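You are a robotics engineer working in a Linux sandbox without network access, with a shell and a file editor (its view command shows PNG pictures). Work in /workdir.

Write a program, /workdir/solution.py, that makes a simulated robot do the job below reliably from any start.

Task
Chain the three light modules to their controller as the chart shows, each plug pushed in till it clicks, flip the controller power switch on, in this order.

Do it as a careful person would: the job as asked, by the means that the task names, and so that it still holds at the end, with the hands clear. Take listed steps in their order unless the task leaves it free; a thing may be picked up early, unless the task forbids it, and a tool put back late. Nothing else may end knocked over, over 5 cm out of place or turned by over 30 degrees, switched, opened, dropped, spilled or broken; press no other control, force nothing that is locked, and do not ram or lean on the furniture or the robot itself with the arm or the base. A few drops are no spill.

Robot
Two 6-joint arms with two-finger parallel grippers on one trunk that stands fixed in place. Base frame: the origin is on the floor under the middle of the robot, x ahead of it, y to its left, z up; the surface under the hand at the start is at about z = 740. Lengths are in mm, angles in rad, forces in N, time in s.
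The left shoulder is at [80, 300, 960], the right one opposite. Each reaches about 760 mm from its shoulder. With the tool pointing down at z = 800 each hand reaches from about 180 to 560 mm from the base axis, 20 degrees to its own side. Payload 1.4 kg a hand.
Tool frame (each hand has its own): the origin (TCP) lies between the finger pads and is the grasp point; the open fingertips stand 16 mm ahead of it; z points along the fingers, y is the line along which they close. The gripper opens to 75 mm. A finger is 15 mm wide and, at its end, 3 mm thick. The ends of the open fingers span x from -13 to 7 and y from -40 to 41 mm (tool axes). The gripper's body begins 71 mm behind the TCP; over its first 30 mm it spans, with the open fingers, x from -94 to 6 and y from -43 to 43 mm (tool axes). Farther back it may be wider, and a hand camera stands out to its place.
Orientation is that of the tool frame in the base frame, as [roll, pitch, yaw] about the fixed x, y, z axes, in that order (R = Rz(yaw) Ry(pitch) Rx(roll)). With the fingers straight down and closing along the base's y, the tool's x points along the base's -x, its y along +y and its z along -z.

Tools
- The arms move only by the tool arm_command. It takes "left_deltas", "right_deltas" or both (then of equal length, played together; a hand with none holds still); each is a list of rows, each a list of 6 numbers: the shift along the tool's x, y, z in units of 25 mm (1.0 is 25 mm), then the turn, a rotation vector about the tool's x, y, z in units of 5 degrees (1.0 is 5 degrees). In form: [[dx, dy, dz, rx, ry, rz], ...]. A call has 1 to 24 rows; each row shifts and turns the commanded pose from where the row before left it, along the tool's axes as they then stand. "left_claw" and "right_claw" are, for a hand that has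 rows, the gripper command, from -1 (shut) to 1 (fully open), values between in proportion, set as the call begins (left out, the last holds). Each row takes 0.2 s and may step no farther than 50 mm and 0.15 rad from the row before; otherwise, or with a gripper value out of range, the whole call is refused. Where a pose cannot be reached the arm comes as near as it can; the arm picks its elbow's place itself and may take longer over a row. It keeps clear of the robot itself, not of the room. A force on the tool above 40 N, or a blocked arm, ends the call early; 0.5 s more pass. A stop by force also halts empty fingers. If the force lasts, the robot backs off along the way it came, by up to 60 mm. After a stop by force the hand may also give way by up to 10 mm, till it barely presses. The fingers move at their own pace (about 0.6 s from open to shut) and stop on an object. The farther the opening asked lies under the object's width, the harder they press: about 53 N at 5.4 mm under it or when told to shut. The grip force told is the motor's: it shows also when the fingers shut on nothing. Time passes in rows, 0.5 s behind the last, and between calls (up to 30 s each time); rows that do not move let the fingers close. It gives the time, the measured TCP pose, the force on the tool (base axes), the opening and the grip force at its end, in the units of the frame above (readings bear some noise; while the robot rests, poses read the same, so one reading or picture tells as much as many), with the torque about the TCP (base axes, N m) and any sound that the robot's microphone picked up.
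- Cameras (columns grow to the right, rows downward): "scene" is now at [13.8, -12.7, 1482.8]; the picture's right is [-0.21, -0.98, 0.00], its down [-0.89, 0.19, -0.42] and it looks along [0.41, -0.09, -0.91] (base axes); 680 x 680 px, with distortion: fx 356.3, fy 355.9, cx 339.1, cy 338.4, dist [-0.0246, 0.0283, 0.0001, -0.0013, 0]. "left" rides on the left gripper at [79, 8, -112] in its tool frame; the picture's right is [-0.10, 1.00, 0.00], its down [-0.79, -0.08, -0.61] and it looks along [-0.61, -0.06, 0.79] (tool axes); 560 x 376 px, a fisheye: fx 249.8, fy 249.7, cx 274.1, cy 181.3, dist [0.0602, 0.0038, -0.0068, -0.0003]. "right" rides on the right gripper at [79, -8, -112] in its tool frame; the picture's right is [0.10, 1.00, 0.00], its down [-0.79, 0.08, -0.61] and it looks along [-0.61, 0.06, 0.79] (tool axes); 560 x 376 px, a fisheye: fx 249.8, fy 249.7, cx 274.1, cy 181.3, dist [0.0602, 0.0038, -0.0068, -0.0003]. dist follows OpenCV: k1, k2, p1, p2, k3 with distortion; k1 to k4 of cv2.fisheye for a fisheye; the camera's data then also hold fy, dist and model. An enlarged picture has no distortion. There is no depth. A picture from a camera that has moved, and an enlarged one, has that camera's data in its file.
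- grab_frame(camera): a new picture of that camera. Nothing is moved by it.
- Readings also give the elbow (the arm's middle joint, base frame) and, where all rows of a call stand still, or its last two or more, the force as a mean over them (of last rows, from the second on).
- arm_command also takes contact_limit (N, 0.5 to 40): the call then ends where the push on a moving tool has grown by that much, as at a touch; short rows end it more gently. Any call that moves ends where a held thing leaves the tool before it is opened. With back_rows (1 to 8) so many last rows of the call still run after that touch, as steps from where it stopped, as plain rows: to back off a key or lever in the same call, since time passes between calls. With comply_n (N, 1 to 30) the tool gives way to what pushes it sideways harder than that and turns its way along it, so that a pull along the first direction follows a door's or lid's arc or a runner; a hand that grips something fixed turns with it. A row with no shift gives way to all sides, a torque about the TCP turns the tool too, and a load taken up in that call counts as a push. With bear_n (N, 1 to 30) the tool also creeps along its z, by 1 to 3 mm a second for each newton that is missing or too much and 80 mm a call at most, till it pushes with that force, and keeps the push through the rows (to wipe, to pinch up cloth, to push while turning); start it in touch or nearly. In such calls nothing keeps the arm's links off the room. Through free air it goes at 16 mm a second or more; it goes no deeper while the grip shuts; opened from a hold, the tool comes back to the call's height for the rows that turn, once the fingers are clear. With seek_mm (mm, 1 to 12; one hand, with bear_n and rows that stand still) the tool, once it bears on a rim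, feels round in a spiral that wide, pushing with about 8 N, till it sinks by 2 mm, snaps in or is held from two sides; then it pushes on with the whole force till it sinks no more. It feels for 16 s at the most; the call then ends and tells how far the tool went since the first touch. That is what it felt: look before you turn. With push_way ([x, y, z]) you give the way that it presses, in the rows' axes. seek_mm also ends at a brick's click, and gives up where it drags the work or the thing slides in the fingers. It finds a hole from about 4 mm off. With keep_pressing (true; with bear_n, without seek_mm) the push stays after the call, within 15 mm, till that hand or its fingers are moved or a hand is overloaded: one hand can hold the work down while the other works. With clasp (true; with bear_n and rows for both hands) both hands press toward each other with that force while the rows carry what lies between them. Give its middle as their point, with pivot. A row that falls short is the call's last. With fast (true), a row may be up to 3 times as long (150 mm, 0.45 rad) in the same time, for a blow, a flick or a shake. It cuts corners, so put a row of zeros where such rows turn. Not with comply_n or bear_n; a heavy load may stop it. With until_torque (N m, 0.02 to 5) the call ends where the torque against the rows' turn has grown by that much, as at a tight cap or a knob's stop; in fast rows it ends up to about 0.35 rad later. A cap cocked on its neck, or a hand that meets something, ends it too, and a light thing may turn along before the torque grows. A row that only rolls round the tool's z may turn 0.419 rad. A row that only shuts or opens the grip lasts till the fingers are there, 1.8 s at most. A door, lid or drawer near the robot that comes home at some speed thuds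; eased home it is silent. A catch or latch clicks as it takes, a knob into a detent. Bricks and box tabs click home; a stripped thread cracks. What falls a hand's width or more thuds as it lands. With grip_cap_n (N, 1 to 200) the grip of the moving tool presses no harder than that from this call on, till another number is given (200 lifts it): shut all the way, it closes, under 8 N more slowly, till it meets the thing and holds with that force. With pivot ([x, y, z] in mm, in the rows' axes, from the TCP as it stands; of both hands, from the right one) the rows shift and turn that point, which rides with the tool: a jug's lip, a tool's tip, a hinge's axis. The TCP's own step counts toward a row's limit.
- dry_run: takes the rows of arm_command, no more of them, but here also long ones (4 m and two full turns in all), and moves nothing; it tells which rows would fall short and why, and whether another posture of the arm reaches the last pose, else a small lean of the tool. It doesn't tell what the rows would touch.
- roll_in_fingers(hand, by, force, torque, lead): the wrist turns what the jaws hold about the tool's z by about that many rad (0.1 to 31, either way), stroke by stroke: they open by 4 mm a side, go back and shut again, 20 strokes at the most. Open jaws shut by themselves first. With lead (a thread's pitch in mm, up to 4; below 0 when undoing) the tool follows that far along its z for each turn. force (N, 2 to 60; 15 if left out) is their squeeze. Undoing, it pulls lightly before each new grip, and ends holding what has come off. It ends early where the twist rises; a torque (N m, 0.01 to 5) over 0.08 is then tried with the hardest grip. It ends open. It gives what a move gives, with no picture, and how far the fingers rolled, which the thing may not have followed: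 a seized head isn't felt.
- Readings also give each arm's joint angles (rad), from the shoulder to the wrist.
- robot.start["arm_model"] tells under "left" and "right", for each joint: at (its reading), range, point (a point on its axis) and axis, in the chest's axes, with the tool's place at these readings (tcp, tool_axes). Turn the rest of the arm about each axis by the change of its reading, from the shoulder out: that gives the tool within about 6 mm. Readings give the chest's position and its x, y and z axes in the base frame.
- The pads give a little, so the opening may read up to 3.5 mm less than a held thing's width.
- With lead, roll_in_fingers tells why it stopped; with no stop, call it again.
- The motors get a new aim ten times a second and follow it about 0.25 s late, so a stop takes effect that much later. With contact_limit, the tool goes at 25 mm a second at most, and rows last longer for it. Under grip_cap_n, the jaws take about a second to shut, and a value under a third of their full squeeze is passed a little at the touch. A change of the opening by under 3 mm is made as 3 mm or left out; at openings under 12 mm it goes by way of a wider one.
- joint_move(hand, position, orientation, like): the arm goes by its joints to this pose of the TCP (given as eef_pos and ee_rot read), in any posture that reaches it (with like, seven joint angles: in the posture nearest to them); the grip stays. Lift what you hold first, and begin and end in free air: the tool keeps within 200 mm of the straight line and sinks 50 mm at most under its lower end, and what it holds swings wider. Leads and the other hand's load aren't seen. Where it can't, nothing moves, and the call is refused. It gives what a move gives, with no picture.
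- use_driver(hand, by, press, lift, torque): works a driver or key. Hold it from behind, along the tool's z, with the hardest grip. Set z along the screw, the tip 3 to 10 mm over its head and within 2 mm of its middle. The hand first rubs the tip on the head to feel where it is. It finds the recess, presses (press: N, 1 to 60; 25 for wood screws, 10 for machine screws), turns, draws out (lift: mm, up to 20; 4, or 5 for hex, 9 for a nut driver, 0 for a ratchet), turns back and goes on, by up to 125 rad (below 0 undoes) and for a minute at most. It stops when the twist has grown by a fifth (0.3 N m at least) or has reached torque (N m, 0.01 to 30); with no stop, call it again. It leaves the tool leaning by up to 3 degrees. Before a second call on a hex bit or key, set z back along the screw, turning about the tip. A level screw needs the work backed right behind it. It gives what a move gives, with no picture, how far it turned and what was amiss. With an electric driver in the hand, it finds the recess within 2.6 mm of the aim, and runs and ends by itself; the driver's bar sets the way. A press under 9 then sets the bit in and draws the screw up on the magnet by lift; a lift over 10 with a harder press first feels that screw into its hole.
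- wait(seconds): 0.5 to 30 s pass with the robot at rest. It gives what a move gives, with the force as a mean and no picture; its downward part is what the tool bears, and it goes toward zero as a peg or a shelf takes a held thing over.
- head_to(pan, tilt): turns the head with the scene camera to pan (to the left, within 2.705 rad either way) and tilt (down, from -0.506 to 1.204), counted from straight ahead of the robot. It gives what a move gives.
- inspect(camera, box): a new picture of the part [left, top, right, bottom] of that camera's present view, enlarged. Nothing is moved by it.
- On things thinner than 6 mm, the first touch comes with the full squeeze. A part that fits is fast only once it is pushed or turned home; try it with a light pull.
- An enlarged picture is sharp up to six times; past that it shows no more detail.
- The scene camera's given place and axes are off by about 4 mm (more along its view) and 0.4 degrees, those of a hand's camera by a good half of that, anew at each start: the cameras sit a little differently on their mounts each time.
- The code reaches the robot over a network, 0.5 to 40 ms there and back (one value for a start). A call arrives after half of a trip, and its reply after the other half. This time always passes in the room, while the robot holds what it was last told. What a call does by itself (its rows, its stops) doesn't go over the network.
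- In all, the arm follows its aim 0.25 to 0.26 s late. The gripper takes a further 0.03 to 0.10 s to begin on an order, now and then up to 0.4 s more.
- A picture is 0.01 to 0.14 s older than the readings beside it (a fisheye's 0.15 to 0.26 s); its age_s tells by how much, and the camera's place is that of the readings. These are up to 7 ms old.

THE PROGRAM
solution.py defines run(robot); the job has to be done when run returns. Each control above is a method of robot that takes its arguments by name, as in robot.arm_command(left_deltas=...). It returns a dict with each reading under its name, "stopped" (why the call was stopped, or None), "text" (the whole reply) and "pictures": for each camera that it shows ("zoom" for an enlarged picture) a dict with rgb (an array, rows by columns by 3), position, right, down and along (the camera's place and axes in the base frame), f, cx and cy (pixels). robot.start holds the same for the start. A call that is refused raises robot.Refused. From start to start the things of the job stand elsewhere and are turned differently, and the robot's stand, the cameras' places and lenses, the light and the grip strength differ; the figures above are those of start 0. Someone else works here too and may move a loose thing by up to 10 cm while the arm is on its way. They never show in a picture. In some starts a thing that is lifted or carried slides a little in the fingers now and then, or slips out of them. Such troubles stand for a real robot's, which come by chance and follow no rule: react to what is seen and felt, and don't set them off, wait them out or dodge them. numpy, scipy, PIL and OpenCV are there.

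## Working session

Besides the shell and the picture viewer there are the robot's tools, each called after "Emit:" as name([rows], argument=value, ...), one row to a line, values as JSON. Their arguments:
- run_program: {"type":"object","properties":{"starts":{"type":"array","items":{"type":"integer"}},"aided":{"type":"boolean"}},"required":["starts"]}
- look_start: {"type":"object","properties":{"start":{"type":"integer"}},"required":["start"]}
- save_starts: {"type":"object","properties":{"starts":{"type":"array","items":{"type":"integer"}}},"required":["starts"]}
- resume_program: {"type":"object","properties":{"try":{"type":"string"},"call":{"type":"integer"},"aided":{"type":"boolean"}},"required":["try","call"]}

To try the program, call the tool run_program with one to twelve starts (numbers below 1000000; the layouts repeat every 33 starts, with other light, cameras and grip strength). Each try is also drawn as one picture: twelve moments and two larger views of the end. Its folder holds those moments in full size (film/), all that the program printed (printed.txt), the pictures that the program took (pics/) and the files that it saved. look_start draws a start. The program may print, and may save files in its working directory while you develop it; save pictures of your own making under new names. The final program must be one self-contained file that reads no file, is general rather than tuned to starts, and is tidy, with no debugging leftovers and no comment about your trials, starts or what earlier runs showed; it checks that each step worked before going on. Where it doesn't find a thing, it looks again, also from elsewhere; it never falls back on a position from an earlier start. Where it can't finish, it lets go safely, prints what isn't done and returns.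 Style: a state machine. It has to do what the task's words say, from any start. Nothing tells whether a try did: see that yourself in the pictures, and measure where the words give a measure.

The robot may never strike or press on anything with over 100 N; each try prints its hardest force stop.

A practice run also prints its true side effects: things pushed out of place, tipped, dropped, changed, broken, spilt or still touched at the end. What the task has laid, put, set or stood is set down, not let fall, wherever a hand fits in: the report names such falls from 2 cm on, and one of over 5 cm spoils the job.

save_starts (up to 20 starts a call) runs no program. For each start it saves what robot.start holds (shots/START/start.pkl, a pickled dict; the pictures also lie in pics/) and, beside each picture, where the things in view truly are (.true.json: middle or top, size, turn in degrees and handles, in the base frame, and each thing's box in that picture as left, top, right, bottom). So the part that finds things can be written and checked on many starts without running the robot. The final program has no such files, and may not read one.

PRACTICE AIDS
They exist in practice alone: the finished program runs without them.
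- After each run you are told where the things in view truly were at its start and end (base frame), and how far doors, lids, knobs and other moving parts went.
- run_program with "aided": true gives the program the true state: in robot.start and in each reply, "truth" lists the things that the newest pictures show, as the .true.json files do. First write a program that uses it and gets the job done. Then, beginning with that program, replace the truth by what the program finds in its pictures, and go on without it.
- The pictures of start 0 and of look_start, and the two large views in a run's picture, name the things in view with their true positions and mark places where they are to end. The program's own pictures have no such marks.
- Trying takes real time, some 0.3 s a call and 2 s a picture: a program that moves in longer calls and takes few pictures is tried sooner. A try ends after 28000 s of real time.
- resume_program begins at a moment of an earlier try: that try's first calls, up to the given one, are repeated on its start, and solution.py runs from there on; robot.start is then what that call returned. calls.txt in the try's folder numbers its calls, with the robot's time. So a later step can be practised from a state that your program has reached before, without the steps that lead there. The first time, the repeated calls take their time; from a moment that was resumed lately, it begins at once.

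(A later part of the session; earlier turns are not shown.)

```bash
cd /workdir && cat src/d_plan.py
```

```text
# ---------------------------------------------------------------- planning, in the rail frame lowered to the bench

PLUG_GRASP = shift(-9.5, 0, 10.5) @ tool(0, 38)       # the tool in the plug frame
PLUG_Z = 7.0
HANG = 190.0            # from the middle of the cord to the tips
HALF_CORD = 172         # along the cord, from its middle to that of a plug
SPREAD = 38.0           # from the middle line of a laid lead to each plug
CARRY_CLEARANCE = 42.0
DRAW = 130.0            # how far a lead is drawn along the bench, out from under another, before it is lifted
RAIL_TOP = 88.0
BENCH_SPAN = (-790, 290)
PINCH_FOOTPRINT = cuboid((-8, 0, 8), (-15, -7, 0, 7, 15), [0])      # of the open fingers round a cord
PICK_FOOTPRINT = cuboid((-10, 0, 10), (-18, -12, 12, 18), [0])      # and round a plug
SLIDES = cuboid((0, -20, 20), (0, -40, 40), (0, -20, 20, -40, 40))[1:]     # shift in x and y, and turn in degrees


def gripper_points():
    """Points on the outside of the gripper and its camera, in the tool frame."""
    corners = np.array([[6.5, 14, 16], [-6, 14, 16], [-53, 25, -33], [-73, 43, -42], [-94, 43, -71], [-94, 43, -110]])
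    edge = np.vstack([np.linspace(a, b, 5) for a, b in zip(corners, corners[1:])])
    rest = [[6, 43, -71], [6, 30, -35], [94, 23, -97], [94, 23, -127]]
    half = np.vstack([edge, rest])
    return np.vstack([half, half * [1, -1, 1]])


GRIPPER = gripper_points()


def clears_rail(pose, margin=10.0):
    x, _, z = apply(pose, GRIPPER).T
    return not np.any((x > -margin) & (z < RAIL_TOP + margin))


class Spot:
    """A place to lay a lead: the point between its tips, the way they face, and how unwelcome the place is."""

    def __init__(self, tips, facing, cost=0.0, spread=SPREAD):
        self.tips, self.facing, self.cost, self.spread = np.array(tips, float), facing, cost, spread

    def places(self, behind, across):
        return self.tips + cuboid(behind, across, [0])[:, :2] @ [-direction(self.facing), direction(self.facing + 90)]

    def plugs(self):
        return self.places(np.arange(5, 55, 8), (-self.spread, self.spread))

    def whole(self):
        return self.places(np.arange(0, HANG, 8), (-self.spread, 0, self.spread))

    def hold(self):
        return Hold(self.places([HANG - 8], [0])[0], self.facing + 90, self.facing, HANG)


class Hold:
    """A point to pinch a cord at, the cord's heading there, the side to which the latches will face when it hangs,
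    and how far it will hang. The line is the stretch of cord round it; the draw is a shift in y before the lift."""

    def __init__(self, point, heading, facing, hang, cost=0.0, line=None, draw=0.0):
        self.point, self.heading, self.facing, self.hang = point, heading, facing, hang
        self.cost, self.line, self.draw = cost, line, draw


def spots_before(y, x=-17):
    """Spots from which plugs can be taken to the sockets round y."""
    return [Spot([x - 0.9 * abs(facing), y + aside], facing, 0.6 * abs(aside) + 1.5 * abs(facing))
            for aside in (0, -25, 25, -50, 50) for facing in (0, -15, 15, -30, 30)]


def spare_spots(across_cost=0.0):
    """Spots across the bench and along it."""
    ys = np.arange(*BENCH_SPAN, 35)
    spots = [Spot([-17, y], 0, across_cost) for y in ys]
    spots += [Spot([-108, y], facing, 45) for y in ys for facing in (90, -90)]
    return [spot for spot in spots if all(BENCH_SPAN[0] < y < BENCH_SPAN[1] for _, y in spot.whole())]


class Carry:
    """One hand's way of lifting a lead by its cord and laying it down on a spot, latches up."""

    LEAN_COSTS = {0: 0, 10: 15, -10: 15, 22: 55, -22: 40}      # upright fingers get farthest under the cord

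    def __init__(self, hand, bench, link, hold, reverse, lean):
        self.hand, self.bench, self.link, self.hold = hand, bench, link, hold
        self.heading, self.lean = hold.heading + reverse, lean
        self.cost = hold.cost + self.LEAN_COSTS[lean]
        self.shoulder = apply(inverse(bench), hand.arm.points[0])[:2]
        self.grasp = self.pose(hold.point, 0, self.heading, 0)
        self.lift = self.transit = self.lay = None

    def pose(self, point, height, heading, bank):
        """The fingertips at a point; the tool banks away from the shoulder about the cord, for reach."""
        bank *= math.sin(math.radians(bearing(point - self.shoulder) - heading))
        return (self.bench @ shift(*point, height) @ turn("z", heading) @ turn("x", bank) @ tool(0, self.lean)
                @ shift(-min(6, max(-6, self.lean / 4)), 0, -16))

    def tilted(self, angle):
        """The grasp tilted about the cord, so that the finger nearer to the bench's edge rises."""
        axis = self.bench[:3, :2] @ direction(self.heading % 180)
        return nudged(self.grasp, np.r_[angle * axis, 0, 0, 0], apply(self.bench, [*self.hold.point, 0]))

    def can_grasp(self):
        reached = self.hand.arm.reaches([self.grasp, shift(z=70) @ self.grasp])
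        return reached and clears_rail(inverse(self.bench) @ self.grasp)

    def price(self, spot, bank):
        return self.cost + spot.cost + 0.3 * bank

    def routed(self, spot, bank):
        """A copy with the lift, the transit and the laying down laid out; None if the arm cannot follow them.
        The tips touch the bench before the hand draws back, so that the plugs lean after it."""
        hang, ahead, least = self.hold.hang, direction(spot.facing), wrap(spot.facing - self.hold.facing)
        top, heading = (max(hang, HANG) if len(self.link.open) == 2 else hang) + CARRY_CLEARANCE, self.heading + least
        if not self.hand.arm.reaches([self.pose(spot.tips, hang - 18, heading, bank)]):
            return None
        start, draw = self.hold.point, self.hold.draw
        first, last = np.array([np.clip(start[0], -140, -90), start[1] + draw]), spot.tips - 50 * ahead
        carry = copy.copy(self)
        carry.cost = self.price(spot, bank)
        carry.spot, carry.bank = spot, bank  #DBG
        carry.lift = [self.pose(start, 30, self.heading, 0), self.pose(first, top, self.heading, bank)]
        if draw:
            carry.lift.insert(1, self.pose(first, 70, self.heading, bank / 3))
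        carry.lay = [self.pose(spot.tips - (hang - 8) * math.sin(a) * ahead, 14 + (hang - 32) * math.cos(a), heading,
                               bank * (0.5 + 0.5 * math.cos(a))) for a in np.linspace(0, math.pi / 2, 7)]
        for swing in (least, least - math.copysign(360, least))[:len(self.link.open)]:
            carry.transit = [self.pose(first + part * (last - first), top, self.heading + part * swing, bank)
                             for part in np.linspace(0, 1, 7)[1:]]
            if self.hand.arm.reaches(carry.transit + carry.lift + carry.lay + [between(*carry.lift[-2:], 0.5)]):
                return carry if clears_rail(inverse(self.bench) @ carry.lay[-1]) else None
        return None

    def slid(self, move):
        """A copy that only slides the lead, with its plugs on the bench; None if the arm cannot follow."""
        carry, start, end = copy.copy(self), self.hold.point, apply_flat(move, self.hold.point)
        heading = self.heading + bearing(move[:, 0])
        carry.lift = [self.pose(start, 25, self.heading, 0)]
        carry.transit, carry.lay = ([self.pose(end, height, heading, 0)] for height in (25, 6))
        carry.spot, carry.bank = Spot(end - start, 999 + round(bearing(move[:, 0]))), 0; carry.move = move  #DBG
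        reached = self.hand.arm.reaches(carry.transit + carry.lay)
        return carry if reached and clears_rail(inverse(self.bench) @ carry.lay[0]) else None


class Link:
    """A lead and the two sockets that it is to join. Its zone is the part of the bench that it will then cover."""

    def __init__(self, colour, sockets):
        self.colour, self.sockets, self.open = colour, sockets, list(sockets)
        self.spots = spots_before(np.mean(sockets))
        self.zone = Spot([0, np.mean(sockets)], 0, spread=(sockets[0] - sockets[1]) / 2).whole()
        self.length = 0     # from plug to plug, the most that it was seen to have; a knot shortens it
        self.forget()

    def forget(self):
        """Drops what was learnt about the lead as it lay."""
        self.roll = 0       # in degrees, of a plug that was seen not to lie latch up
        self.picks = 0      # how often one of its plugs was tried; it is laid anew rather than tried on and on
        self.pinches = []   # the points at which its cord was tried


class Pick:
    """A plug to be taken to a socket, or one that sticks in it already."""

    def __init__(self, hand, link, plug, socket, sticking=False):
        self.hand, self.link, self.plug, self.socket, self.sticking = hand, link, plug, socket, sticking
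        self.partner = None     # the lead's other plug, while that is loose too


class Planner:
    """Chooses the next thing to do from one look at the bench."""

    NO_WAY = 400.0      # the cost of a carry that cannot be made
    AWKWARD = 300.0     # the cost from which other ways are looked for

    def __init__(self, hands, bench, links, pictures):
        self.hands, self.bench, self.links = hands, bench, links
        view = TopView(pictures, bench @ shift(z=PLUG_Z), (-270, 0), (BENCH_SPAN[0] - 60, BENCH_SPAN[1] + 60))
        self.leads = {link: Lead(view, link.colour) for link in links}
        self.filled = [y for link in links for y in link.sockets
                       if sits_in(pictures, link.colour, bench @ shift(0, y, -BENCH_Z))]
        for link in links:
            if len(self.leads[link].plugs) > len(link.open):
                link.open = [y for y in link.sockets if y in link.open or y not in self.filled]
        self.loose = [link for link in links if len(link.open) == 2]
        self.lines = {link: self.line(link) for link in links}
        for link in self.loose:
            if len(self.leads[link].plugs) == 2:
                link.length = max(link.length, len(self.lines[link]))

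    def line(self, link):
        """The cord's line from the plug that is home, or else from one on the bench."""
        lead = self.leads[link]
        ends = [np.array([-20, y]) for y in link.sockets if y not in link.open] or lead.plugs
        return lead.cord(*ends) if link.open and ends and len(lead.points) else np.empty((0, 2))

    def others(self, link, among):
        """The points that the other leads take up, hidden stretches of cord included."""
        parts = [np.vstack([self.leads[other].points, self.lines[other][::3]]) for other in among if other is not link]
        return np.vstack([np.empty((0, 2))] + parts)

    def has_room(self, link):
        return gap(link.zone, self.others(link, self.loose)) > 10

    def cover(self, link, other):
        """The x at which the other lead lies on this one's cord, or minus infinity."""
        line = self.lines[link]
        covered = line[self.leads[other].shows(line) & ~self.leads[link].shows(line)]
        return covered[:, 0].mean() if len(covered) > 1 else -np.inf

    def under(self, link, other):
        return self.cover(link, other) > -np.inf

    def pinned(self, link):
        """Whether a lead that lies on it has to go first. Of two that are hooked into each other, the one that is
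        covered nearer to the bench's edge goes first, as it swings the other's plugs toward the rail."""
        return any(self.cover(link, other) > self.cover(other, link) for other in self.loose)

    def draw(self, link):
        """Lifting a lead at once would throw over another that lies on it, so it is first drawn away from its plugs."""
        line = self.lines[link]
        covered = any(self.under(link, other) for other in self.links)
        return DRAW * unit(line[len(line) // 2] - line[[0, -1]].mean(0))[1] if covered else 0.0

    def next_pick(self):
        """A lead that is half plugged in comes first. A loose one is begun only if both its plugs can be taken,
        with the plug that lies farther ahead and whose way the other does not cross."""
        for link in sorted(self.links, key=lambda link: len(link.open)):
            plugs = self.leads[link].plugs
            sticking = [y for y in link.open if y in self.filled]
            if sticking and len(plugs) < len(link.open):
                return self.handed(link, shift(8 - TIP, sticking[0], -BENCH_Z), sticking[0], sticking=True)
            hindered = link in self.loose and (self.pinned(link) or not self.has_room(link))
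            if not link.open or len(plugs) != len(link.open) or link.roll or link.picks > 1 or hindered:
                continue
            picks = [self.pick(link, plug, socket) for plug, socket in zip(plugs, link.open)]
            if all(picks):
                crowding = [max(0, 70 - abs(other[1] - socket)) for other, socket in zip(plugs[::-1], link.open)]
                first, *rest = (picks[i] for i in np.argsort(crowding - np.array(plugs)[:, 0]))
                first.partner = rest[0] if rest else None
                return first
        return None

    def pick(self, link, plug, socket):
        """The pick of a plug that lies before its socket with room for the fingers, or None."""
        x, y, heading = plug
        pose = shift(x, y, PLUG_Z) @ turn("z", heading) @ shift(3)
        fingers = apply_flat(pose, PICK_FOOTPRINT)
        plugged = cuboid(np.arange(-80, 0, 10), self.filled, [0]).reshape(-1, 3)[:, :2]
        beside = np.vstack([plugged] + [other[:2] for other in self.leads[link].plugs if other is not plug])
        if abs(heading) > 70 or abs(y - socket) > 130 or not clears_rail(pose @ PLUG_GRASP, 5) \
                or gap(fingers, self.others(link, self.links)) < 4 or gap(fingers, beside) < 15:
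            return None
        return self.handed(link, pose, socket)

    def handed(self, link, pose, socket, sticking=False):
        """The pick for the nearer hand that reaches both the plug and the socket, or None."""
        stations = [pose, shift(z=90) @ pose] + [shift(depth - TIP, socket, -BENCH_Z) for depth in (-35, HOME_DEPTH)]
        for hand in sorted(self.hands, key=lambda hand: norm(hand.arm.points[0] - apply(self.bench, [0, socket, 0]))):
            if hand.arm.reaches([self.bench @ station @ PLUG_GRASP for station in stations]):
                return Pick(hand, link, self.bench @ pose, socket, sticking)
        return None

    def next_carry(self):
        """Fetches in a lead's last plug. A lead that hangs off the bench or has curled up may come down anyhow, so it
        is laid along the bench, far from the edge. Else brings a lead before its sockets; failing that, out of
        another's way, nearer to them, or to where its middle can be taken."""
        grasps = {link: self.grasps(link, self.holds(link)) for link in self.links if link.open}
        for link in grasps:
            spots, astray = [], len(self.leads[link].plugs) < 2 or len(self.lines[link]) < 0.92 * link.length
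            if link not in self.loose:
                spots = spots_before(link.open[0], -50)
            elif astray and not self.pinned(link):
                spots = self.free(link, spare_spots(across_cost=150))
            if carry := self.carry(grasps[link], spots):
                return carry
        uppermost = {link: grasps[link] for link in self.loose if not self.pinned(link)}
        pinned = {link: grasps[link] for link in self.loose if link not in uppermost}
        return self.best_move(uppermost) or self.best_move(pinned)

    def best_move(self, grasps):
        """The carry or slide, by one of these grasps of each lead, that leaves the least work; or None."""
        direct = [self.carry(grasps[link], self.free(link, link.spots)) for link in grasps if self.has_room(link)]
        options = [(carry.cost, carry) for carry in direct if carry]
        if all(cost > self.AWKWARD for cost, _ in options):
            for link in grasps:
                options += [*self.detours(link, grasps[link]), *self.slides(link, grasps[link])]
        return min(options, key=lambda option: option[0], default=(0, None))[1]

    def holds(self, link, most_aside=15, move=np.eye(4)):
        """A loose lead has to be held near its middle to hang evenly, one that is plugged in just behind its free plug.
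        With a move, these are the holds that the lead would offer after it."""
        lead, others, holds = self.leads[link], self.others(link, self.links), []
        line, plugs = apply_flat(move, self.lines[link]), [apply_flat(move, plug) for plug in lead.plugs]
        if len(line) < 60:
            return holds
        headings = np.unwrap(bearing(ndimage.gaussian_filter1d(line, 6, axis=0, order=1, mode="nearest").T), period=360)
        inward = math.copysign(90, headings[-20] - headings[20]) + (180 if link.roll == 180 else 0)
        middle, draw = len(line) // 2 if len(plugs) == 2 else min(HALF_CORD, len(line) - 9), self.draw(link)
        for i in range(middle % 15 + 15, len(line) - 8, 15):
            point, heading, aside = line[i], headings[i], abs(i - middle)
            room = gap(apply_flat(shift(*point) @ turn("z", heading), PINCH_FOOTPRINT), others)
            overhang, bare = max(0, BENCH_EDGE + 10 - point[0]), lead.shows(self.lines[link][i - 8:i + 9]).all()
            if room < 4 or overhang > 20 or gap([point], plugs) < 42 or not bare:
                continue
            tried = sum(norm(point - other) < 8 for other in link.pinches)
            cost, stretch = 4 * max(0, 18 - room) + 4 * overhang + 60 * tried ** 2, line[max(0, i - 70):i + 70]
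            if link in self.loose and aside <= most_aside:
                hang = HANG + aside - (max(0, HALF_CORD - link.length / 2) if link.length else 0)
                holds.append(Hold(point, heading, heading + inward, hang, cost + 1.5 * aside, stretch, draw))
            elif link not in self.loose and i > 160:
                hang = min(len(line) - i + 25, 115) if plugs else 115
                holds.append(Hold(point, heading, heading, hang, cost + len(line) - i, stretch))
        return holds

    def free(self, link, spots):
        others = self.others(link, self.links)
        return [spot for spot in spots if gap(spot.whole(), others) > 12 and gap(spot.plugs(), others) > 25]

    def grasps(self, link, holds):
        ways = itertools.product(self.hands, [self.bench], [link], holds, (0, 180), Carry.LEAN_COSTS)
        grasps = [carry for carry in itertools.starmap(Carry, ways) if carry.can_grasp()]
        least = min((carry.cost for carry in grasps), default=0)
        return [carry for carry in grasps if carry.cost < least + 100]

    @staticmethod
    def carry(grasps, spots):
        """The most welcome carry from one of the grasps to one of the spots, or None."""
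        options = sorted(itertools.product(grasps, spots, (0, 25, 45, 60)), key=lambda option: Carry.price(*option))
        return next(filter(None, itertools.starmap(Carry.routed, options)), None)

    def detours(self, link, grasps):
        """Carries to spare spots, each with what it adds to the work. They are of use where they make room for
        another lead, or where this one can go on from there to its sockets."""
        def price(carry):
            return carry.cost if carry else self.NO_WAY

        rest, expected = set(self.loose) - {link}, self.has_room(link)
        hindered = {other for other in rest if gap(other.zone, self.leads[link].points) < 30 or self.under(other, link)}
        waiting = {other for other in hindered if gap(other.zone, self.others(other, rest)) > 10}
        saved = price(self.carry(grasps, link.spots))
        for spot in self.free(link, spare_spots()) if hindered or expected else []:
            if first := self.carry(grasps, [spot]):
                second = self.carry(self.grasps(link, [spot.hold()]), link.spots)
                passing = expected and second
                blocked = set() if passing else {other for other in rest if gap(other.zone, spot.whole()) < 35}
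                work = first.cost + price(second) - saved / 2 + 100 * len(blocked)
                yield work + (0 if passing or waiting - blocked else self.NO_WAY), first

    def slides(self, link, grasps):
        """Slides after which the lead is easier to carry, each with what it adds to the work; as a last resort, any
        safe one. A lead that is hooked into another takes that along, so it is not pulled from it or to the edge."""
        def price(ways):
            carry = self.carry(ways, spots)
            return carry.cost if carry else self.NO_WAY

        lead, others = self.leads[link], self.others(link, self.links)
        own = self.free(link, link.spots) if self.has_room(link) else []
        spots = own or self.free(link, spare_spots())[::3]
        handles, before = sorted(self.grasps(link, self.holds(link, 120)), key=lambda carry: carry.cost), price(grasps)
        draw = self.draw(link)
        for x, y, degrees in SLIDES if handles and lead.plugs else []:
            pivot = shift(*np.mean(lead.plugs, 0)[:2])
            move = shift(x, y) @ pivot @ turn("z", degrees) @ inverse(pivot)
            plugs, line = apply_flat(move, lead.plugs), apply_flat(move, self.lines[link])
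            inward, along = (line - self.lines[link])[len(line) // 2]
            drags = draw and (inward < -5 or along * np.sign(draw) < 20)
            if gap(plugs, others) < 25 or plugs[:, 0].max() > -28 or line[:, 0].max() > -10 or drags:
                continue
            if slide := next(filter(None, (carry.slid(move) for carry in handles)), None):
                after = price(self.grasps(link, self.holds(link, move=move)))
                risk = 0.3 * max(0, BENCH_EDGE + 60 - plugs[:, 0].min()) ** 2 + 3 * max(0, 10 - gap(line, others))
                work = 0.5 * after + 0.2 * (slide.cost + math.hypot(x, y, degrees)) + risk
                if after < before - 40:
                    yield work + (0 if own else 150), slide
                elif before == self.NO_WAY:
                    yield work + 3 * self.NO_WAY, slide
```

```bash
cd /workdir && cat src/e_job.py
```

```text
# ---------------------------------------------------------------- the job

VIEWPOINTS = ((0.0, 1.05), (-0.3, 1.0), (0.3, 1.0))     # pan and tilt of the head
PUSHES = (16, 28, 36, 46, 46)                           # the forces tried on a plug, one after the other
PRESSES = (10, 18, 24, 30, 30, 36)                      # and on the switch
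PUSH_DIP = 11.0         # degrees; the push then runs from the pads to the tip and does not pitch the plug
PITCHES = [turn("y", degrees) for degrees in (4, -4, 8, -8, 13, -13)]       # how a plug may have turned in the fingers
DOWN = np.array([0.0, 0.0, -1.0])
PLUG_OPENING = 34.0
CORD_OPENING = 24.0
MOST_SETBACKS = 12
MOST_CARRIES = 20


class State(enum.Enum):
    ORIENT = enum.auto()
    SURVEY = enum.auto()
    PINCH = enum.auto()
    CARRY = enum.auto()
    PICK = enum.auto()
    ALIGN = enum.auto()
    PUSH = enum.auto()
    RELEASE = enum.auto()
    SWITCH = enum.auto()
    RECOVER = enum.auto()
    FINISH = enum.auto()


def d6(T): return np.r_[T[:3, 3], np.degrees(rotvec(T))]  #DBG
np.set_printoptions(precision=1, suppress=True, linewidth=200)  #DBG


class Job:
    """Each state is the method of its name; it returns the next state."""

    def __init__(self, robot):
        self.robot = robot
        self.hands = [Hand(robot, side) for side in ("left", "right")]
        self.viewpoints = itertools.cycle(VIEWPOINTS)
        self.scene = self.rail = self.bench = None
        self.links = []
        self.plan = self.hand = None    # the carry or pick under way, and its hand
        self.held = None                # the plug in the tool frame
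        self.socket = None              # the socket's mouth, as the hand's camera sees it
        self.way_down = []              # poses that set down what the hand holds
        self.switched_on = False
        self.setbacks = self.carries = self.entries = 0

    def say(self, *a):  #DBG
        h = self.hand  #DBG
        print('  ', *a, '' if h is None else '| #%d op%.1f %s %s' % (self.robot.calls, h.reading('opening'), (h.reply['stopped'] or '')[:55], ' '.join(l for l in h.reply['text'].splitlines() if l.startswith('heard'))))  #DBG

    def work(self):
        state = State.ORIENT
        state = getattr(self, 'resumed', state)  #DBG
        while state:
            try:
                dump(self, state)  #DBG
                state = getattr(self, state.name.lower())()
            except Exception as trouble:        # a setback, a refused call, or a picture that makes no sense
                if not isinstance(trouble, Setback): import traceback; print('CRASH', traceback.format_exc()[-900:])  #DBG
                print(f"{state.name.lower()}: {trouble}")
                self.setbacks += 1
                state = State.RECOVER if state is not State.RECOVER else State.FINISH

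    def park(self):
        for hand in self.hands:
            hand.parked = hand.parked or any(hand.swing(PARK) for _ in range(3))
            require(hand.parked, f"the {hand.side} arm did not get out of the way")

    def zoom(self, points):
        return Picture(self.robot.inspect(camera="scene", box=self.scene.box(points))["pictures"]["zoom"])

    def bench_pictures(self):
        return [self.zoom(cuboid((260, 640), (y - 210, y + 210), [BENCH_HEIGHT])) for y in (300, -80, -460)]

    def orient(self):
        """Finds the rail and reads the chart, each time with the head turned another way."""
        self.park()
        pan, tilt = next(self.viewpoints)
        self.robot.head_to(pan=pan, tilt=tilt)
        self.scene = Picture(self.robot.grab_frame(camera="scene")["pictures"]["scene"])
        rail = find_rail(self.bench_pictures())
        require(rail is not None, "the modules are not in view")
        self.rail, self.bench = rail, rail @ shift(z=BENCH_Z)
        if not self.links:
            colours = read_chart(self.zoom(apply(self.bench, cuboid((200, 350), (-560, -20), (0, 260)))))
            require(colours, "the chart cannot be read")
            self.links = [Link(colour, sockets) for colour, sockets in zip(colours, LINKS)]
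        return State.SURVEY

    def survey(self):
        """Looks at the leads and the sockets, and chooses what to do next."""
        self.park()
        planner = Planner(self.hands, self.bench, self.links, self.bench_pictures())
        TOPS.append(planner.leads[self.links[0]].view.rgb[::-1, ::-1].copy()); cv2.putText(TOPS[-1], str(self.robot.calls), (5, 30), 0, 1, (0, 0, 0), 2); cv2.imwrite('top.png', np.vstack(TOPS)[..., ::-1])  #DBG
        print('  ', [(l.colour[0], np.round(planner.leads[l].plugs).astype(int).tolist()) for l in self.links if l.open], planner.filled)  #DBG
        if not any(link.open for link in self.links):
            return State.FINISH if self.switched_on else State.SWITCH
        self.plan = planner.next_pick() or (planner.next_carry() if self.carries < MOST_CARRIES else None)
        if not self.plan:
            for link in self.links:
                link.forget()
            raise Setback("no lead can be taken as they lie")
        self.hand = self.plan.hand
        return State.PICK if isinstance(self.plan, Pick) else State.PINCH

    def pinch(self):
        """Takes hold of a cord. At the bench's edge the hand tilts, so that the outer finger closes above the edge;
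        after a miss it tries another tilt."""
        hand, carry = self.hand, self.plan
        hold, colour = carry.hold, carry.link.colour
        carry.link.pinches.append(hold.point)
        print('  ', colour, hand.side, 'at', hold.point, 'draw %d facing %d hang %d lean %d bank %d cost %d ->' % (hold.draw, wrap(hold.facing), hold.hang, carry.lean, carry.bank, carry.cost), carry.spot.tips, carry.spot.facing)  #DBG
        plane, tilt = self.bench @ shift(z=CORD_RADIUS), 0.08 if hold.point[0] < BENCH_EDGE + 16 else 0
        hand.swing(hand.arm.posture(shift(z=70) @ carry.grasp), opening=CORD_OPENING)
        for change in (-0.1, 0.2, -0.3, 0):
            require(hand.approach(shift(z=40) @ carry.tilted(tilt), DOWN), "the hand did not get above the cord")
            move, share = find_cord(hand.look(apply(plane, [*hold.point, 0]), 110), colour, hold.line, plane, 45)
            require(share > 0.55, "the cord is not where it was")
            grasp = shift(*plane[:3, :2] @ move) @ carry.tilted(tilt)
            hand.touch_down(grasp)
            z0 = d6(inverse(grasp) @ hand.pose)[:3]  #DBG
            hand.set_opening(12)
            hand.set_opening(0)
            self.say('cord', move, round(share, 2), 'down', z0, 'tilt %.2f' % tilt)  #DBG
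            self.way_down, blocked = [shift(z=10) @ grasp], hand.reading("opening") > 6
            if not blocked and hand.line(shift(z=45) @ grasp, step=10) and self.holds_cord():
                return State.CARRY
            tilt += 0.1 if blocked else change
            self.way_down = []
            hand.set_opening(CORD_OPENING)
            hand.line(shift(z=60) @ grasp, step=15)
        raise Setback("the fingers missed the cord")

    def holds_cord(self):
        """Whether the cord shows at the fingertips, as wide as it is from that near."""
        hand = self.hand
        tips = apply(hand.pose, [0, 0, 14])
        picture = hand.look(tips, 30)
        width = 2 * CORD_RADIUS * picture.scale(tips)
        mask = colour_mask(picture.rgb, self.plan.link.colour).astype(np.uint8)
        wide = cv2.morphologyEx(mask, cv2.MORPH_OPEN, disc(int(0.8 * width)))
        off = gap(picture.project([tips]), np.argwhere(wide)[:, ::-1])
        self.say('cord gap %.1f' % (off / width))  #DBG
        return 0.2 < hand.reading("opening") < 6 and off < 3 * width

    def carry(self):
        """Takes the pinched lead to its new place and lays it down."""
        hand, carry = self.hand, self.plan
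        self.carries += 1
        carry.link.forget()
        self.way_down = carry.lift[::-1] + self.way_down
        require(hand.line(*carry.lift, step=15), "the lift was stopped")
        self.zoom(hand.pose[:3, 3] + cuboid((-130, 130), (-130, 130), (-230, 0)))  #DBG
        self.way_down = carry.lay
        require(hand.glide(*carry.transit, step=20), "the carry was stopped")
        require(self.holds_cord(), "the cord slipped out of the fingers")
        self.way_down = carry.lay[-1:]
        require(hand.glide(*carry.lay, step=14), "the laying down was stopped")
        self.let_go(CORD_OPENING)
        return State.SURVEY

    def let_go(self, opening):
        hand = self.hand
        hand.set_opening(opening)
        self.way_down = []
        back = hand.aim @ shift(z=-35)
        hand.line(back, shift(z=40) @ back, step=15)

    def hover(self, pick):
        """Brings the open fingers over a plug. Gives the plug's pose, provided that its latch is up."""
        self.hand = hand = pick.hand
        link, plug = pick.link, pick.plug
        hand.swing(hand.arm.posture(shift(z=90) @ plug @ PLUG_GRASP), opening=PLUG_OPENING)
        for height, reach in ((50, 42), (20, 12)):
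            require(hand.approach(shift(z=height) @ plug @ PLUG_GRASP, DOWN), "the hand did not get above the plug")
            plug, roll, share = find_plug(hand.look(plug[:3, 3], 20 + reach), link.colour, plug, reach)
            self.say('plug', d6(inverse(pick.plug) @ plug), find_plug.shares) if height < 25 or share < .8 else 0  #DBG
            require(share > 0.55, "the plug is not where it was")
            room = pick.sticking or clears_rail(inverse(self.bench) @ plug @ PLUG_GRASP, -8)
            reached = hand.arm.within(hand.arm.posture(plug @ PLUG_GRASP), 0)
            require(room and reached and plug[2, 2] > 0.6, "the plug cannot be taken as it lies")
        link.roll = roll if share > 0.7 and not pick.sticking else 0
        require(not link.roll, "the plug does not lie latch up")
        return plug

    def pick(self):
        """Takes a plug and brings it before its socket, having seen that the lead's other one lies latch up too."""
        pick = self.plan
        pick.link.picks += 1
        print('  ', pick.link.colour, pick.hand.side, 'to', pick.socket, 'STICKING' * pick.sticking)  #DBG
        if pick.partner:
            self.hover(pick.partner)
            self.hand.line(shift(z=60) @ self.hand.aim)
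            if self.hand is not pick.hand:
                self.park()
        plug, hand = self.hover(pick), pick.hand
        for _ in range(3):
            hand.approach(plug @ PLUG_GRASP, DOWN, 15)
            plug, share = PLUG.fit(hand.look(plug[:3, 3], 35), pick.link.colour, plug, 10)
            require(share > 0.45, "the plug is not between the fingers")
            miss = apply(inverse(plug), hand.pose[:3, 3]) - PLUG_GRASP[:3, 3]
            self.say('miss', miss, round(share, 2))  #DBG
            if (abs(miss) < (2, 4, 2.5)).all():
                break
        hand.set_opening(0)
        require(12 < hand.reading("opening") < 18, "the fingers did not close on the plug's sides")
        self.held = inverse(hand.pose) @ plug
        self.held[1, 3] = 0         # the fingers have centred it
        hand.clicks = self.entries = 0
        self.socket = self.rail @ shift(y=pick.socket)
        if not pick.sticking:
            lifted = shift(*self.rail[:3, :3] @ [min(0, -30 - self.tip()[0, 3]), 0, 22]) @ hand.aim
            self.way_down = [self.tool_at(-40), lifted, shift(z=-18) @ lifted]
            require(hand.line(lifted, step=10), "the lift was stopped")
            hand.lag = np.eye(4)
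            require(hand.approach(self.tool_at(-30), self.socket[:3, 0]), "the plug did not get before its socket")
        self.measure(25)
        return State.ALIGN

    def tip(self):
        """The plug's tip in the socket's frame."""
        return inverse(self.socket) @ self.hand.pose @ self.held @ shift(TIP)

    def tool_at(self, depth):
        """The tool's pose with the plug in line with the socket and its tip that deep in it."""
        return self.socket @ shift(depth - TIP) @ inverse(self.held)

    def measure(self, reach=8, entered=False):
        """Finds the plug in the fingers and its socket in the same pictures. A socket that the tip has entered is
        sought in line with it, as the arm's readings stray when it pushes."""
        hand, y = self.hand, self.plan.socket
        require(hand.reading("opening") > 10, "the plug slipped out of the fingers")
        close = hand.look(apply(hand.pose @ self.held, [8, 0, 0]), 35)
        plug, share = HELD_PLUG.fit(close, self.plan.link.colour, hand.pose @ self.held, 8, (0.1, 5), PITCHES)
        s1 = share  #DBG
        require(share > 0.35, "the plug is not seen in the fingers")
        self.held = inverse(hand.pose) @ plug
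        if entered:
            self.socket = self.socket @ shift(*self.tip()[:3, 3] - [np.clip(self.tip()[0, 3], 0, HOME_DEPTH), 0, 0])
        rail = self.socket @ shift(y=-y)
        taken = [other for link in self.links for other in link.sockets if other not in link.open]
        seated = [rail @ shift(HOME_DEPTH - TIP, other) for other in taken]
        hiding = [apply(pose, solid) for pose in seated + [plug] for solid in PLUG.solids]
        hiding += [apply(hand.pose @ shift(y=self.held[1, 3]), solid) for solid in hand.fingers()]
        wide = hand.look_at(apply(rail, cuboid([0], (y - 135, y + 135) if y else (-220, 30), (-20, 30))))
        rail, share = fit_rail([wide, close], rail, self.socket[:3, 3], (0.06, 10), reach, hiding)
        require(share > 0.45, "the socket is not in view")
        self.socket = rail @ shift(y=y)
        self.say('tip', d6(self.tip()), '%.2f %.2f' % (s1, share), 'H', d6(inverse(self.held) @ frame(PLUG_GRASP[:3, :3].T))[:5] if reach > 8 or self.tip()[0, 3] > 5 else '')  #DBG

    def align(self):
        """Brings the tip before the socket and then forward. On the rim it is slid toward the middle."""
        hand, slides = self.hand, 0
        self.entries += 1
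        for _ in range(16 if self.entries < 4 else 0):
            tip = self.tip()
            depth, off, askew = tip[0, 3], abs(tip[1:3, 3]).max(), np.degrees(norm(rotvec(tip)))
            if depth > -0.8 and off < (2 if depth > 5 else 1.3):
                return State.PUSH
            if depth > -0.8 and off < 4.5 and askew < 4 and slides < 3:
                slides += 1
                hand.line(shift(*self.socket[:3, :3] @ [1, *-1.3 * tip[1:3, 3]]) @ hand.aim, step=1.5)
            elif -8 < depth <= -0.8 and off < 2.3 and askew < 3:
                hand.line(self.tool_at(5) @ inverse(hand.pose) @ hand.aim, step=3)
            else:
                slides = 0
                hand.approach(self.tool_at(-4 if depth > -15 and off < 6 else -10), self.socket[:3, 0])
            self.measure()
        raise Setback("the plug did not find its socket")

    def push(self):
        """The plug is home when it has clicked, or when hard pushes leave it at full depth. One that has slid back
        in the fingers, so that these meet the housing first, has to be taken anew."""
        hand, full = self.hand, 0
        for force in PUSHES:
            line, entered = self.socket @ shift(9) @ turn("y", PUSH_DIP), self.tip()[0, 3] > 1.5
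            stop = hand.press(self.tool_at(9), line[:3, 3], line[:3, 0], force)
            self.measure(entered=entered)
            print('     STOP', stop[:80]) if stop else 0  #DBG
            depth, off = self.tip()[0, 3], abs(self.tip()[1:3, 3]).max()
            full = full + 1 if depth > HOME_DEPTH - 0.7 else 0
            if hand.clicks and depth > HOME_DEPTH - 3 or full > 2:
                self.plan.link.open.remove(self.plan.socket)
                self.plan.link.forget()
                return State.RELEASE
            if "hand on something" in stop:
                break
            if depth < 1.5 or off > 2.2 and depth < HOME_DEPTH - 3:
                hand.approach(self.tool_at(-10), self.socket[:3, 0])
                self.measure()
                return State.ALIGN
        if depth > HOLDING_DEPTH:
            self.way_down = []
        raise Setback("the plug does not click")

    def release(self):
        """Takes the strain off the plug and lets go of it."""
        self.hand.line(self.hand.pose, step=5)
        self.let_go(PLUG_OPENING)
        return State.SURVEY

    def switch(self):
        """Presses the rocker's front end with the shut fingers, harder each time, until the lamp is lit.
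        After a press in vain, the aim is set off by how far the fingertip is seen to stand from that end."""
        self.park()
        rocker, aim = self.rail @ SWITCH, ON_END
        aim = aim + getattr(self, 'bias', 0)  #DBG
        self.hand = hand = min(self.hands, key=lambda hand: norm(hand.arm.points[0] - rocker[:3, 3]))

        def fingertip(height, lean):
            return frame(self.rail[:3, :3], apply(rocker, aim + [0, 0, height])) @ tool(0, lean) @ shift(-6, 0, -16)

        leans = [lean for lean in (20, 28, 36) if hand.arm.reaches([fingertip(0, lean), fingertip(100, lean)])]
        lean = min(leans, default=44)
        hand.swing(hand.arm.posture(fingertip(100, lean)), opening=0)
        for force in PRESSES:
            for height, reach in ((35, 25), (12, 10)):
                require(hand.approach(fingertip(height, lean), DOWN), "the hand did not get above the switch")
                rocker, share = ROCKER.fit(hand.look(rocker[:3, 3], 25 + reach), "red", rocker, reach, (0.05, 10))
                self.say('rocker', lean, d6(inverse(self.rail @ SWITCH) @ rocker), round(share, 2)) if share < .9 else 0  #DBG
                require(share > 0.4, "the switch is not in view")
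            hand.clicks = 0
            hand.line(fingertip(-4, lean) @ hand.lag, step=4)
            stop = "" if hand.clicks else hand.press(hand.pose, apply(hand.pose, [6, 0, 16]), DOWN, force)
            self.say('press', force, 'lean', lean, 'aim', aim, stop[:70])  #DBG
            if not hand.clicks and not stop:
                spot = touched_spot(hand.look(rocker[:3, 3], 35), rocker)
                self.say('spot', spot, round(touched_spot.last[1], 2), 'model', apply(inverse(touched_spot.last[0]), apply(hand.pose, [6, 0, 16])))  #DBG
                aim = aim if spot is None else aim + np.clip(0.8 * (ON_END - spot), -6, 6)
            hand.line(shift(z=40) @ hand.aim, step=10)
            self.switched_on = lamp_is_lit(hand.look(rocker[:3, 3] + self.rail[:3, :3] @ LAMP, 20))
            if self.switched_on:
                hand.line(shift(z=60) @ hand.aim)
                self.park()
                return State.FINISH
        raise Setback("the switch does not flip")

    def recover(self):
        """Sets down what the hand may hold, and takes the hand away."""
        if self.hand and not self.hand.parked:
            if self.way_down:
                self.hand.line(*self.way_down, step=12)
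            self.let_go(PLUG_OPENING)
        return State.ORIENT if self.setbacks < MOST_SETBACKS else State.FINISH

    def finish(self):
        """Tells what is not done."""
        if not self.links:
            print("Not done: no lead is plugged in.")
        for link in self.links:
            if link.open:
                print(f"Not done: {len(link.open)} of the {link.colour} lead's plugs still to be plugged in.")
        if not self.switched_on:
            print("Not done: the controller is not switched on.")
        return None


def run(robot):
    Job(robot).work()
```

```bash
cd /workdir && head -c 1500 runs/063_start419/calls.txt; echo; ls runs/063_start419 runs/063_start419/pics | head -60; cat dev/tail.py dev/lib.py dev/pic.py dev/ftop.py
```

```text
1 3.2 s arm_command
2 6.3 s arm_command
3 7.5 s head_to
4 7.5 s grab_frame
5 7.5 s inspect
6 7.6 s inspect
7 7.6 s inspect
8 8.0 s inspect
9 8.1 s inspect
10 8.2 s inspect
11 8.2 s inspect
12 14.9 s arm_command
13 16.6 s arm_command
14 16.7 s inspect
15 18.1 s arm_command
16 19.8 s arm_command
17 21.4 s arm_command
18 22.7 s arm_command
19 24.9 s arm_command
20 24.9 s inspect
21 28.9 s arm_command
22 32.4 s arm_command
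23 32.5 s inspect
24 37.8 s arm_command
25 40.6 s arm_command
26 41.9 s arm_command
27 43.8 s arm_command
28 49.2 s arm_command
29 51.0 s arm_command
30 51.1 s inspect
31 51.1 s inspect
32 51.2 s inspect
33 57.2 s arm_command
34 59.5 s arm_command
35 61.2 s arm_command
36 61.3 s inspect
37 62.9 s arm_command
38 64.6 s arm_command
39 66.0 s arm_command
40 67.3 s arm_command
41 69.5 s arm_command
42 69.5 s inspect
43 73.7 s arm_command
44 78.4 s arm_command
45 78.5 s inspect
46 83.8 s arm_command
47 86.8 s arm_command
48 88.1 s arm_command
49 90.0 s arm_command
50 95.4 s arm_command
51 97.3 s arm_command
52 97.4 s inspect
53 97.4 s inspect
54 97.5 s inspect
55 103.5 s arm_command
56 104.8 s arm_command
57 106.5 s arm_command
58 106.5 s inspect
59 108.2 s arm_command
60 109.9 s arm_command
61 111.2 s arm_command
62 112.4 s arm_command
63 114.5 s arm_command
64 114.6 s inspect
65 118.7 s arm_command
66 121.1 s arm_command
67 121.1 s inspect
68 126.5 s arm_command
69 129.0 s arm_command
70 130.4 s arm_command
71 132.3 s arm_command
72 137.7 s arm_command
73 139.4 s 
runs/063_start419:
calls.txt
film
film.png
pics
printed.txt
solution.py

runs/063_start419/pics:
000_left.json
000_left.png
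000_right.json
000_right.png
000_scene.json
000_scene.png
005_scene.json
005_scene.png
006_zoom.json
006_zoom.png
007_zoom.json
007_zoom.png
008_zoom.json
008_zoom.png
009_zoom.json
009_zoom.png
010_zoom.json
010_zoom.png
011_zoom.json
011_zoom.png
012_zoom.json
012_zoom.png
016_zoom.json
016_zoom.png
023_zoom.json
023_zoom.png
027_zoom.json
027_zoom.png
037_zoom.json
037_zoom.png
038_zoom.json
038_zoom.png
039_zoom.json
039_zoom.png
044_zoom.json
044_zoom.png
052_zoom.json
052_zoom.png
056_zoom.json
056_zoom.png
066_zoom.json
066_zoom.png
067_zoom.json
067_zoom.png
068_zoom.json
068_zoom.png
073_zoom.json
073_zoom.png
080_zoom.json
080_zoom.png
084_zoom.json


TOPS = []
import pickle, zlib, io, base64
class Counter:
    def __init__(s, r): s.r, s.calls, s.start, s.Refused = r, 0, r.start, r.Refused
    def __getattr__(s, n):
        def f(**k):
            s.calls += 1
            return getattr(s.r, n)(**k)
        return f
def flat(o, memo):
    """objects -> plain data"""
    if isinstance(o, Counter): return ('@robot',)
    if isinstance(o, np.ndarray) and o.dtype == np.uint8 and o.size > 9999: return ('@img', o.shape)
    if isinstance(o, State): return ('@state', o.name)
    if isinstance(o, itertools.cycle): return ('@cycle',)
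    if type(o).__name__ in globals() and hasattr(o, '__dict__'):
        if id(o) in memo: return ('@ref', id(o))
        memo[id(o)] = 1
        return ('@obj', id(o), type(o).__name__, flat(o.__dict__, memo))
    if isinstance(o, dict): return ('@dict', [(flat(k, memo), flat(v, memo)) for k, v in o.items() if k != 'truth'])
    if isinstance(o, list): return [flat(v, memo) for v in o]
    if isinstance(o, tuple): return ('@tuple', [flat(v, memo) for v in o])
    return o
def unflat(o, memo):
    if isinstance(o, list): return [unflat(v, memo) for v in o]
    if not isinstance(o, tuple): return o
    k = o[0]
    if k == '@robot': return memo['robot']
    if k == '@img': return np.zeros(o[1], np.uint8)
    if k == '@state': return State[o[1]]
    if k == '@cycle': return itertools.cycle(VIEWPOINTS)
    if k == '@ref': return memo[o[1]]
    if k == '@dict': return {unflat(a, memo): unflat(b, memo) for a, b in o[1]}
    if k == '@tuple': return tuple(unflat(o[1], memo))
    memo[o[1]] = x = object.__new__(globals()[o[2]]); x.__dict__.update(unflat(o[3], memo)); return x
def dump(job, state):
    if state.name in 'SURVEY SWITCH RECOVER ORIENT': print(state.name, job.robot.calls)
    open('st_%03d_%s.pkl' % (job.robot.calls, state.name), 'wb').write(zlib.compress(pickle.dumps(flat([job, state], {}))))
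RESUME = None
def experiment(job): job.work()
def run(robot):
    robot = Counter(robot)
    try:
        if RESUME:
            robot.calls = RESUME[0]
            job, state = unflat(pickle.loads(zlib.decompress(base64.b64decode(RESUME[1]))), {'robot': robot}); job.resumed = state
        else: job = Job(robot)
        experiment(job)
    except Exception:
        import traceback; print('CRASH', traceback.format_exc())
    print(' ' * 3000)
import glob,pickle,time,json,sys,os
for f in sorted(glob.glob('/workdir/src/[a-z]_*.py')): exec(compile(open(f).read(),f,'exec'))
np.set_printoptions(precision=1,suppress=True,linewidth=200)
def load(path):
    d=json.load(open(path[:-4]+'.json')); d['rgb']=cv2.imread(path)[...,::-1].copy(); return Picture(d)
exec(open('/workdir/dev/tail.py').read())
from pic import files
def state(run,call,name='*'):
    f=sorted(glob.glob(f'/workdir/runs/{run}/st_{call:03d}_{name}.pkl'))[0]
    return unflat(pickle.loads(zlib.decompress(open(f,'rb').read())),{'robot':None})[0]
def pic(run,call): return load(files('/workdir/runs/'+run)[call])
"""python3 dev/pic.py run cols scale call... -> v/m.png"""
import sys,glob,os
def files(run):
    calls=[int(l.split()[0]) for l in open(run+'/calls.txt') if 'inspect' in l]
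    fs=sorted(glob.glob(run+'/pics/*_zoom.png'),key=lambda f:int(os.path.basename(f).split('_')[0]))
    return dict(zip(calls[len(calls)-len(fs):],fs))
if __name__=='__main__':
    from mont import mont
    run='/workdir/runs/'+sys.argv[1]; F=files(run)
    mont([F[int(c)] for c in sys.argv[4:]],'/workdir/v/m.png',int(sys.argv[2]),float(sys.argv[3]))
"""python3 ftop.py RUN y0 y1 scale call.. : top views of a final-build run (first call of each survey) -> v/m.png"""
exec(open('/workdir/dev/lib.py').read())
run=sys.argv[1]; y0,y1,sc=int(sys.argv[2]),int(sys.argv[3]),float(sys.argv[4])
rail=find_rail([pic(run,c) for c in (5,6,7)]); bench=rail@shift(z=BENCH_Z); ims=[]
for c in map(int,sys.argv[5:]):
    P=[pic(run,c+i) for i in range(3)]
    v=TopView(P,bench@shift(z=PLUG_Z),(-270,30),(y0,y1)); im=cv2.resize(v.rgb[::-1,::-1],None,fx=sc,fy=sc,interpolation=cv2.INTER_CUBIC).copy()
    cv2.putText(im,str(c),(5,25),0,.8,(0,0,0),2); ims.append(im)
    v=TopView(P,bench@shift(z=PLUG_Z),(-270,0),(-850,350)); print(c,{k[0]:np.round(Lead(v,k).plugs).astype(int).tolist() for k in COLOURS})
n=max(1,1400//ims[0].shape[1]); ims+=[ims[0]*0]*(-len(ims)%n)
cv2.imwrite('/workdir/v/m.png',np.vstack([np.hstack(ims[i:i+n]) for i in range(0,len(ims),n)])[...,::-1])
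```

```bash
cd /workdir
python3 - <<'E'
L=[l.split() for l in open('/workdir/runs/063_start419/calls.txt')]
s=[int(L[i][0]) for i in range(len(L)-2) if all('inspect' in L[i+k][-1] for k in range(3)) and 'arm_command' in L[i-1][-1]]
print(s)
E
python3 dev/ftop.py 063_start419 -150 250 0.8 9 30 52 
```

```text
[30, 52, 74, 94, 114, 134, 154, 174, 194, 214, 234, 254, 274, 294, 314, 334, 354, 374, 394, 414]
9 {'y': [[-39, -220, 96], [-138, -232, 96]], 'b': [[-131, -572, -116], [-43, -618, -116]], 'r': [[-150, 70, 64], [-60, 29, 64]]}
30 {'y': [[-39, -219, 96], [-138, -232, 96]], 'b': [[-131, -572, -116], [-43, -619, -116]], 'r': [[-60, 122, -8], [-66, 21, -4]]}
52 {'y': [[-81, 1, 2], [-58, -83, 10]], 'b': [[-131, -572, -116], [-42, -618, -116]], 'r': [[-60, 122, -8], [-67, 21, -4]]}
```

```bash
cd /workdir && python3 dev/ftop.py 063_start419 -280 250 0.8 9 30 52 74 94 114 134 154 414
```

```text
9 {'y': [[-39, -220, 96], [-138, -232, 96]], 'b': [[-131, -572, -116], [-43, -618, -116]], 'r': [[-150, 70, 64], [-60, 29, 64]]}
30 {'y': [[-39, -219, 96], [-138, -232, 96]], 'b': [[-131, -572, -116], [-43, -619, -116]], 'r': [[-60, 122, -8], [-66, 21, -4]]}
52 {'y': [[-81, 1, 2], [-58, -83, 10]], 'b': [[-131, -572, -116], [-42, -618, -116]], 'r': [[-60, 122, -8], [-67, 21, -4]]}
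74 {'y': [[-58, -6, -4], [-60, -113, -2]], 'b': [[-131, -572, -116], [-43, -618, -116]], 'r': [[-60, 122, -8], [-66, 21, -4]]}
94 {'y': [[-61, -3, -4], [-56, -102, 4]], 'b': [[-131, -572, -116], [-43, -618, -116]], 'r': [[-60, 122, -8], [-66, 21, -4]]}
114 {'y': [[-60, -4, -6], [-60, -108, 0]], 'b': [[-131, -573, -116], [-42, -618, -116]], 'r': [[-60, 122, -8], [-66, 21, -4]]}
134 {'y': [[-62, 0, -4], [-57, -97, 6]], 'b': [[-131, -572, -116], [-42, -618, -116]], 'r': [[-60, 122, -8], [-66, 21, -4]]}
154 {'y': [[-61, -3, -4], [-59, -109, 0]], 'b': [[-131, -572, -116], [-43, -618, -116]], 'r': [[-60, 122, -8], [-66, 21, -4]]}
414 {'y': [[-68, 4, 2], [-63, -98, 6]], 'b': [[-131, -572, -116], [-43, -618, -116]], 'r': [[-60, 122, -8], [-67, 23, -2]]}
```

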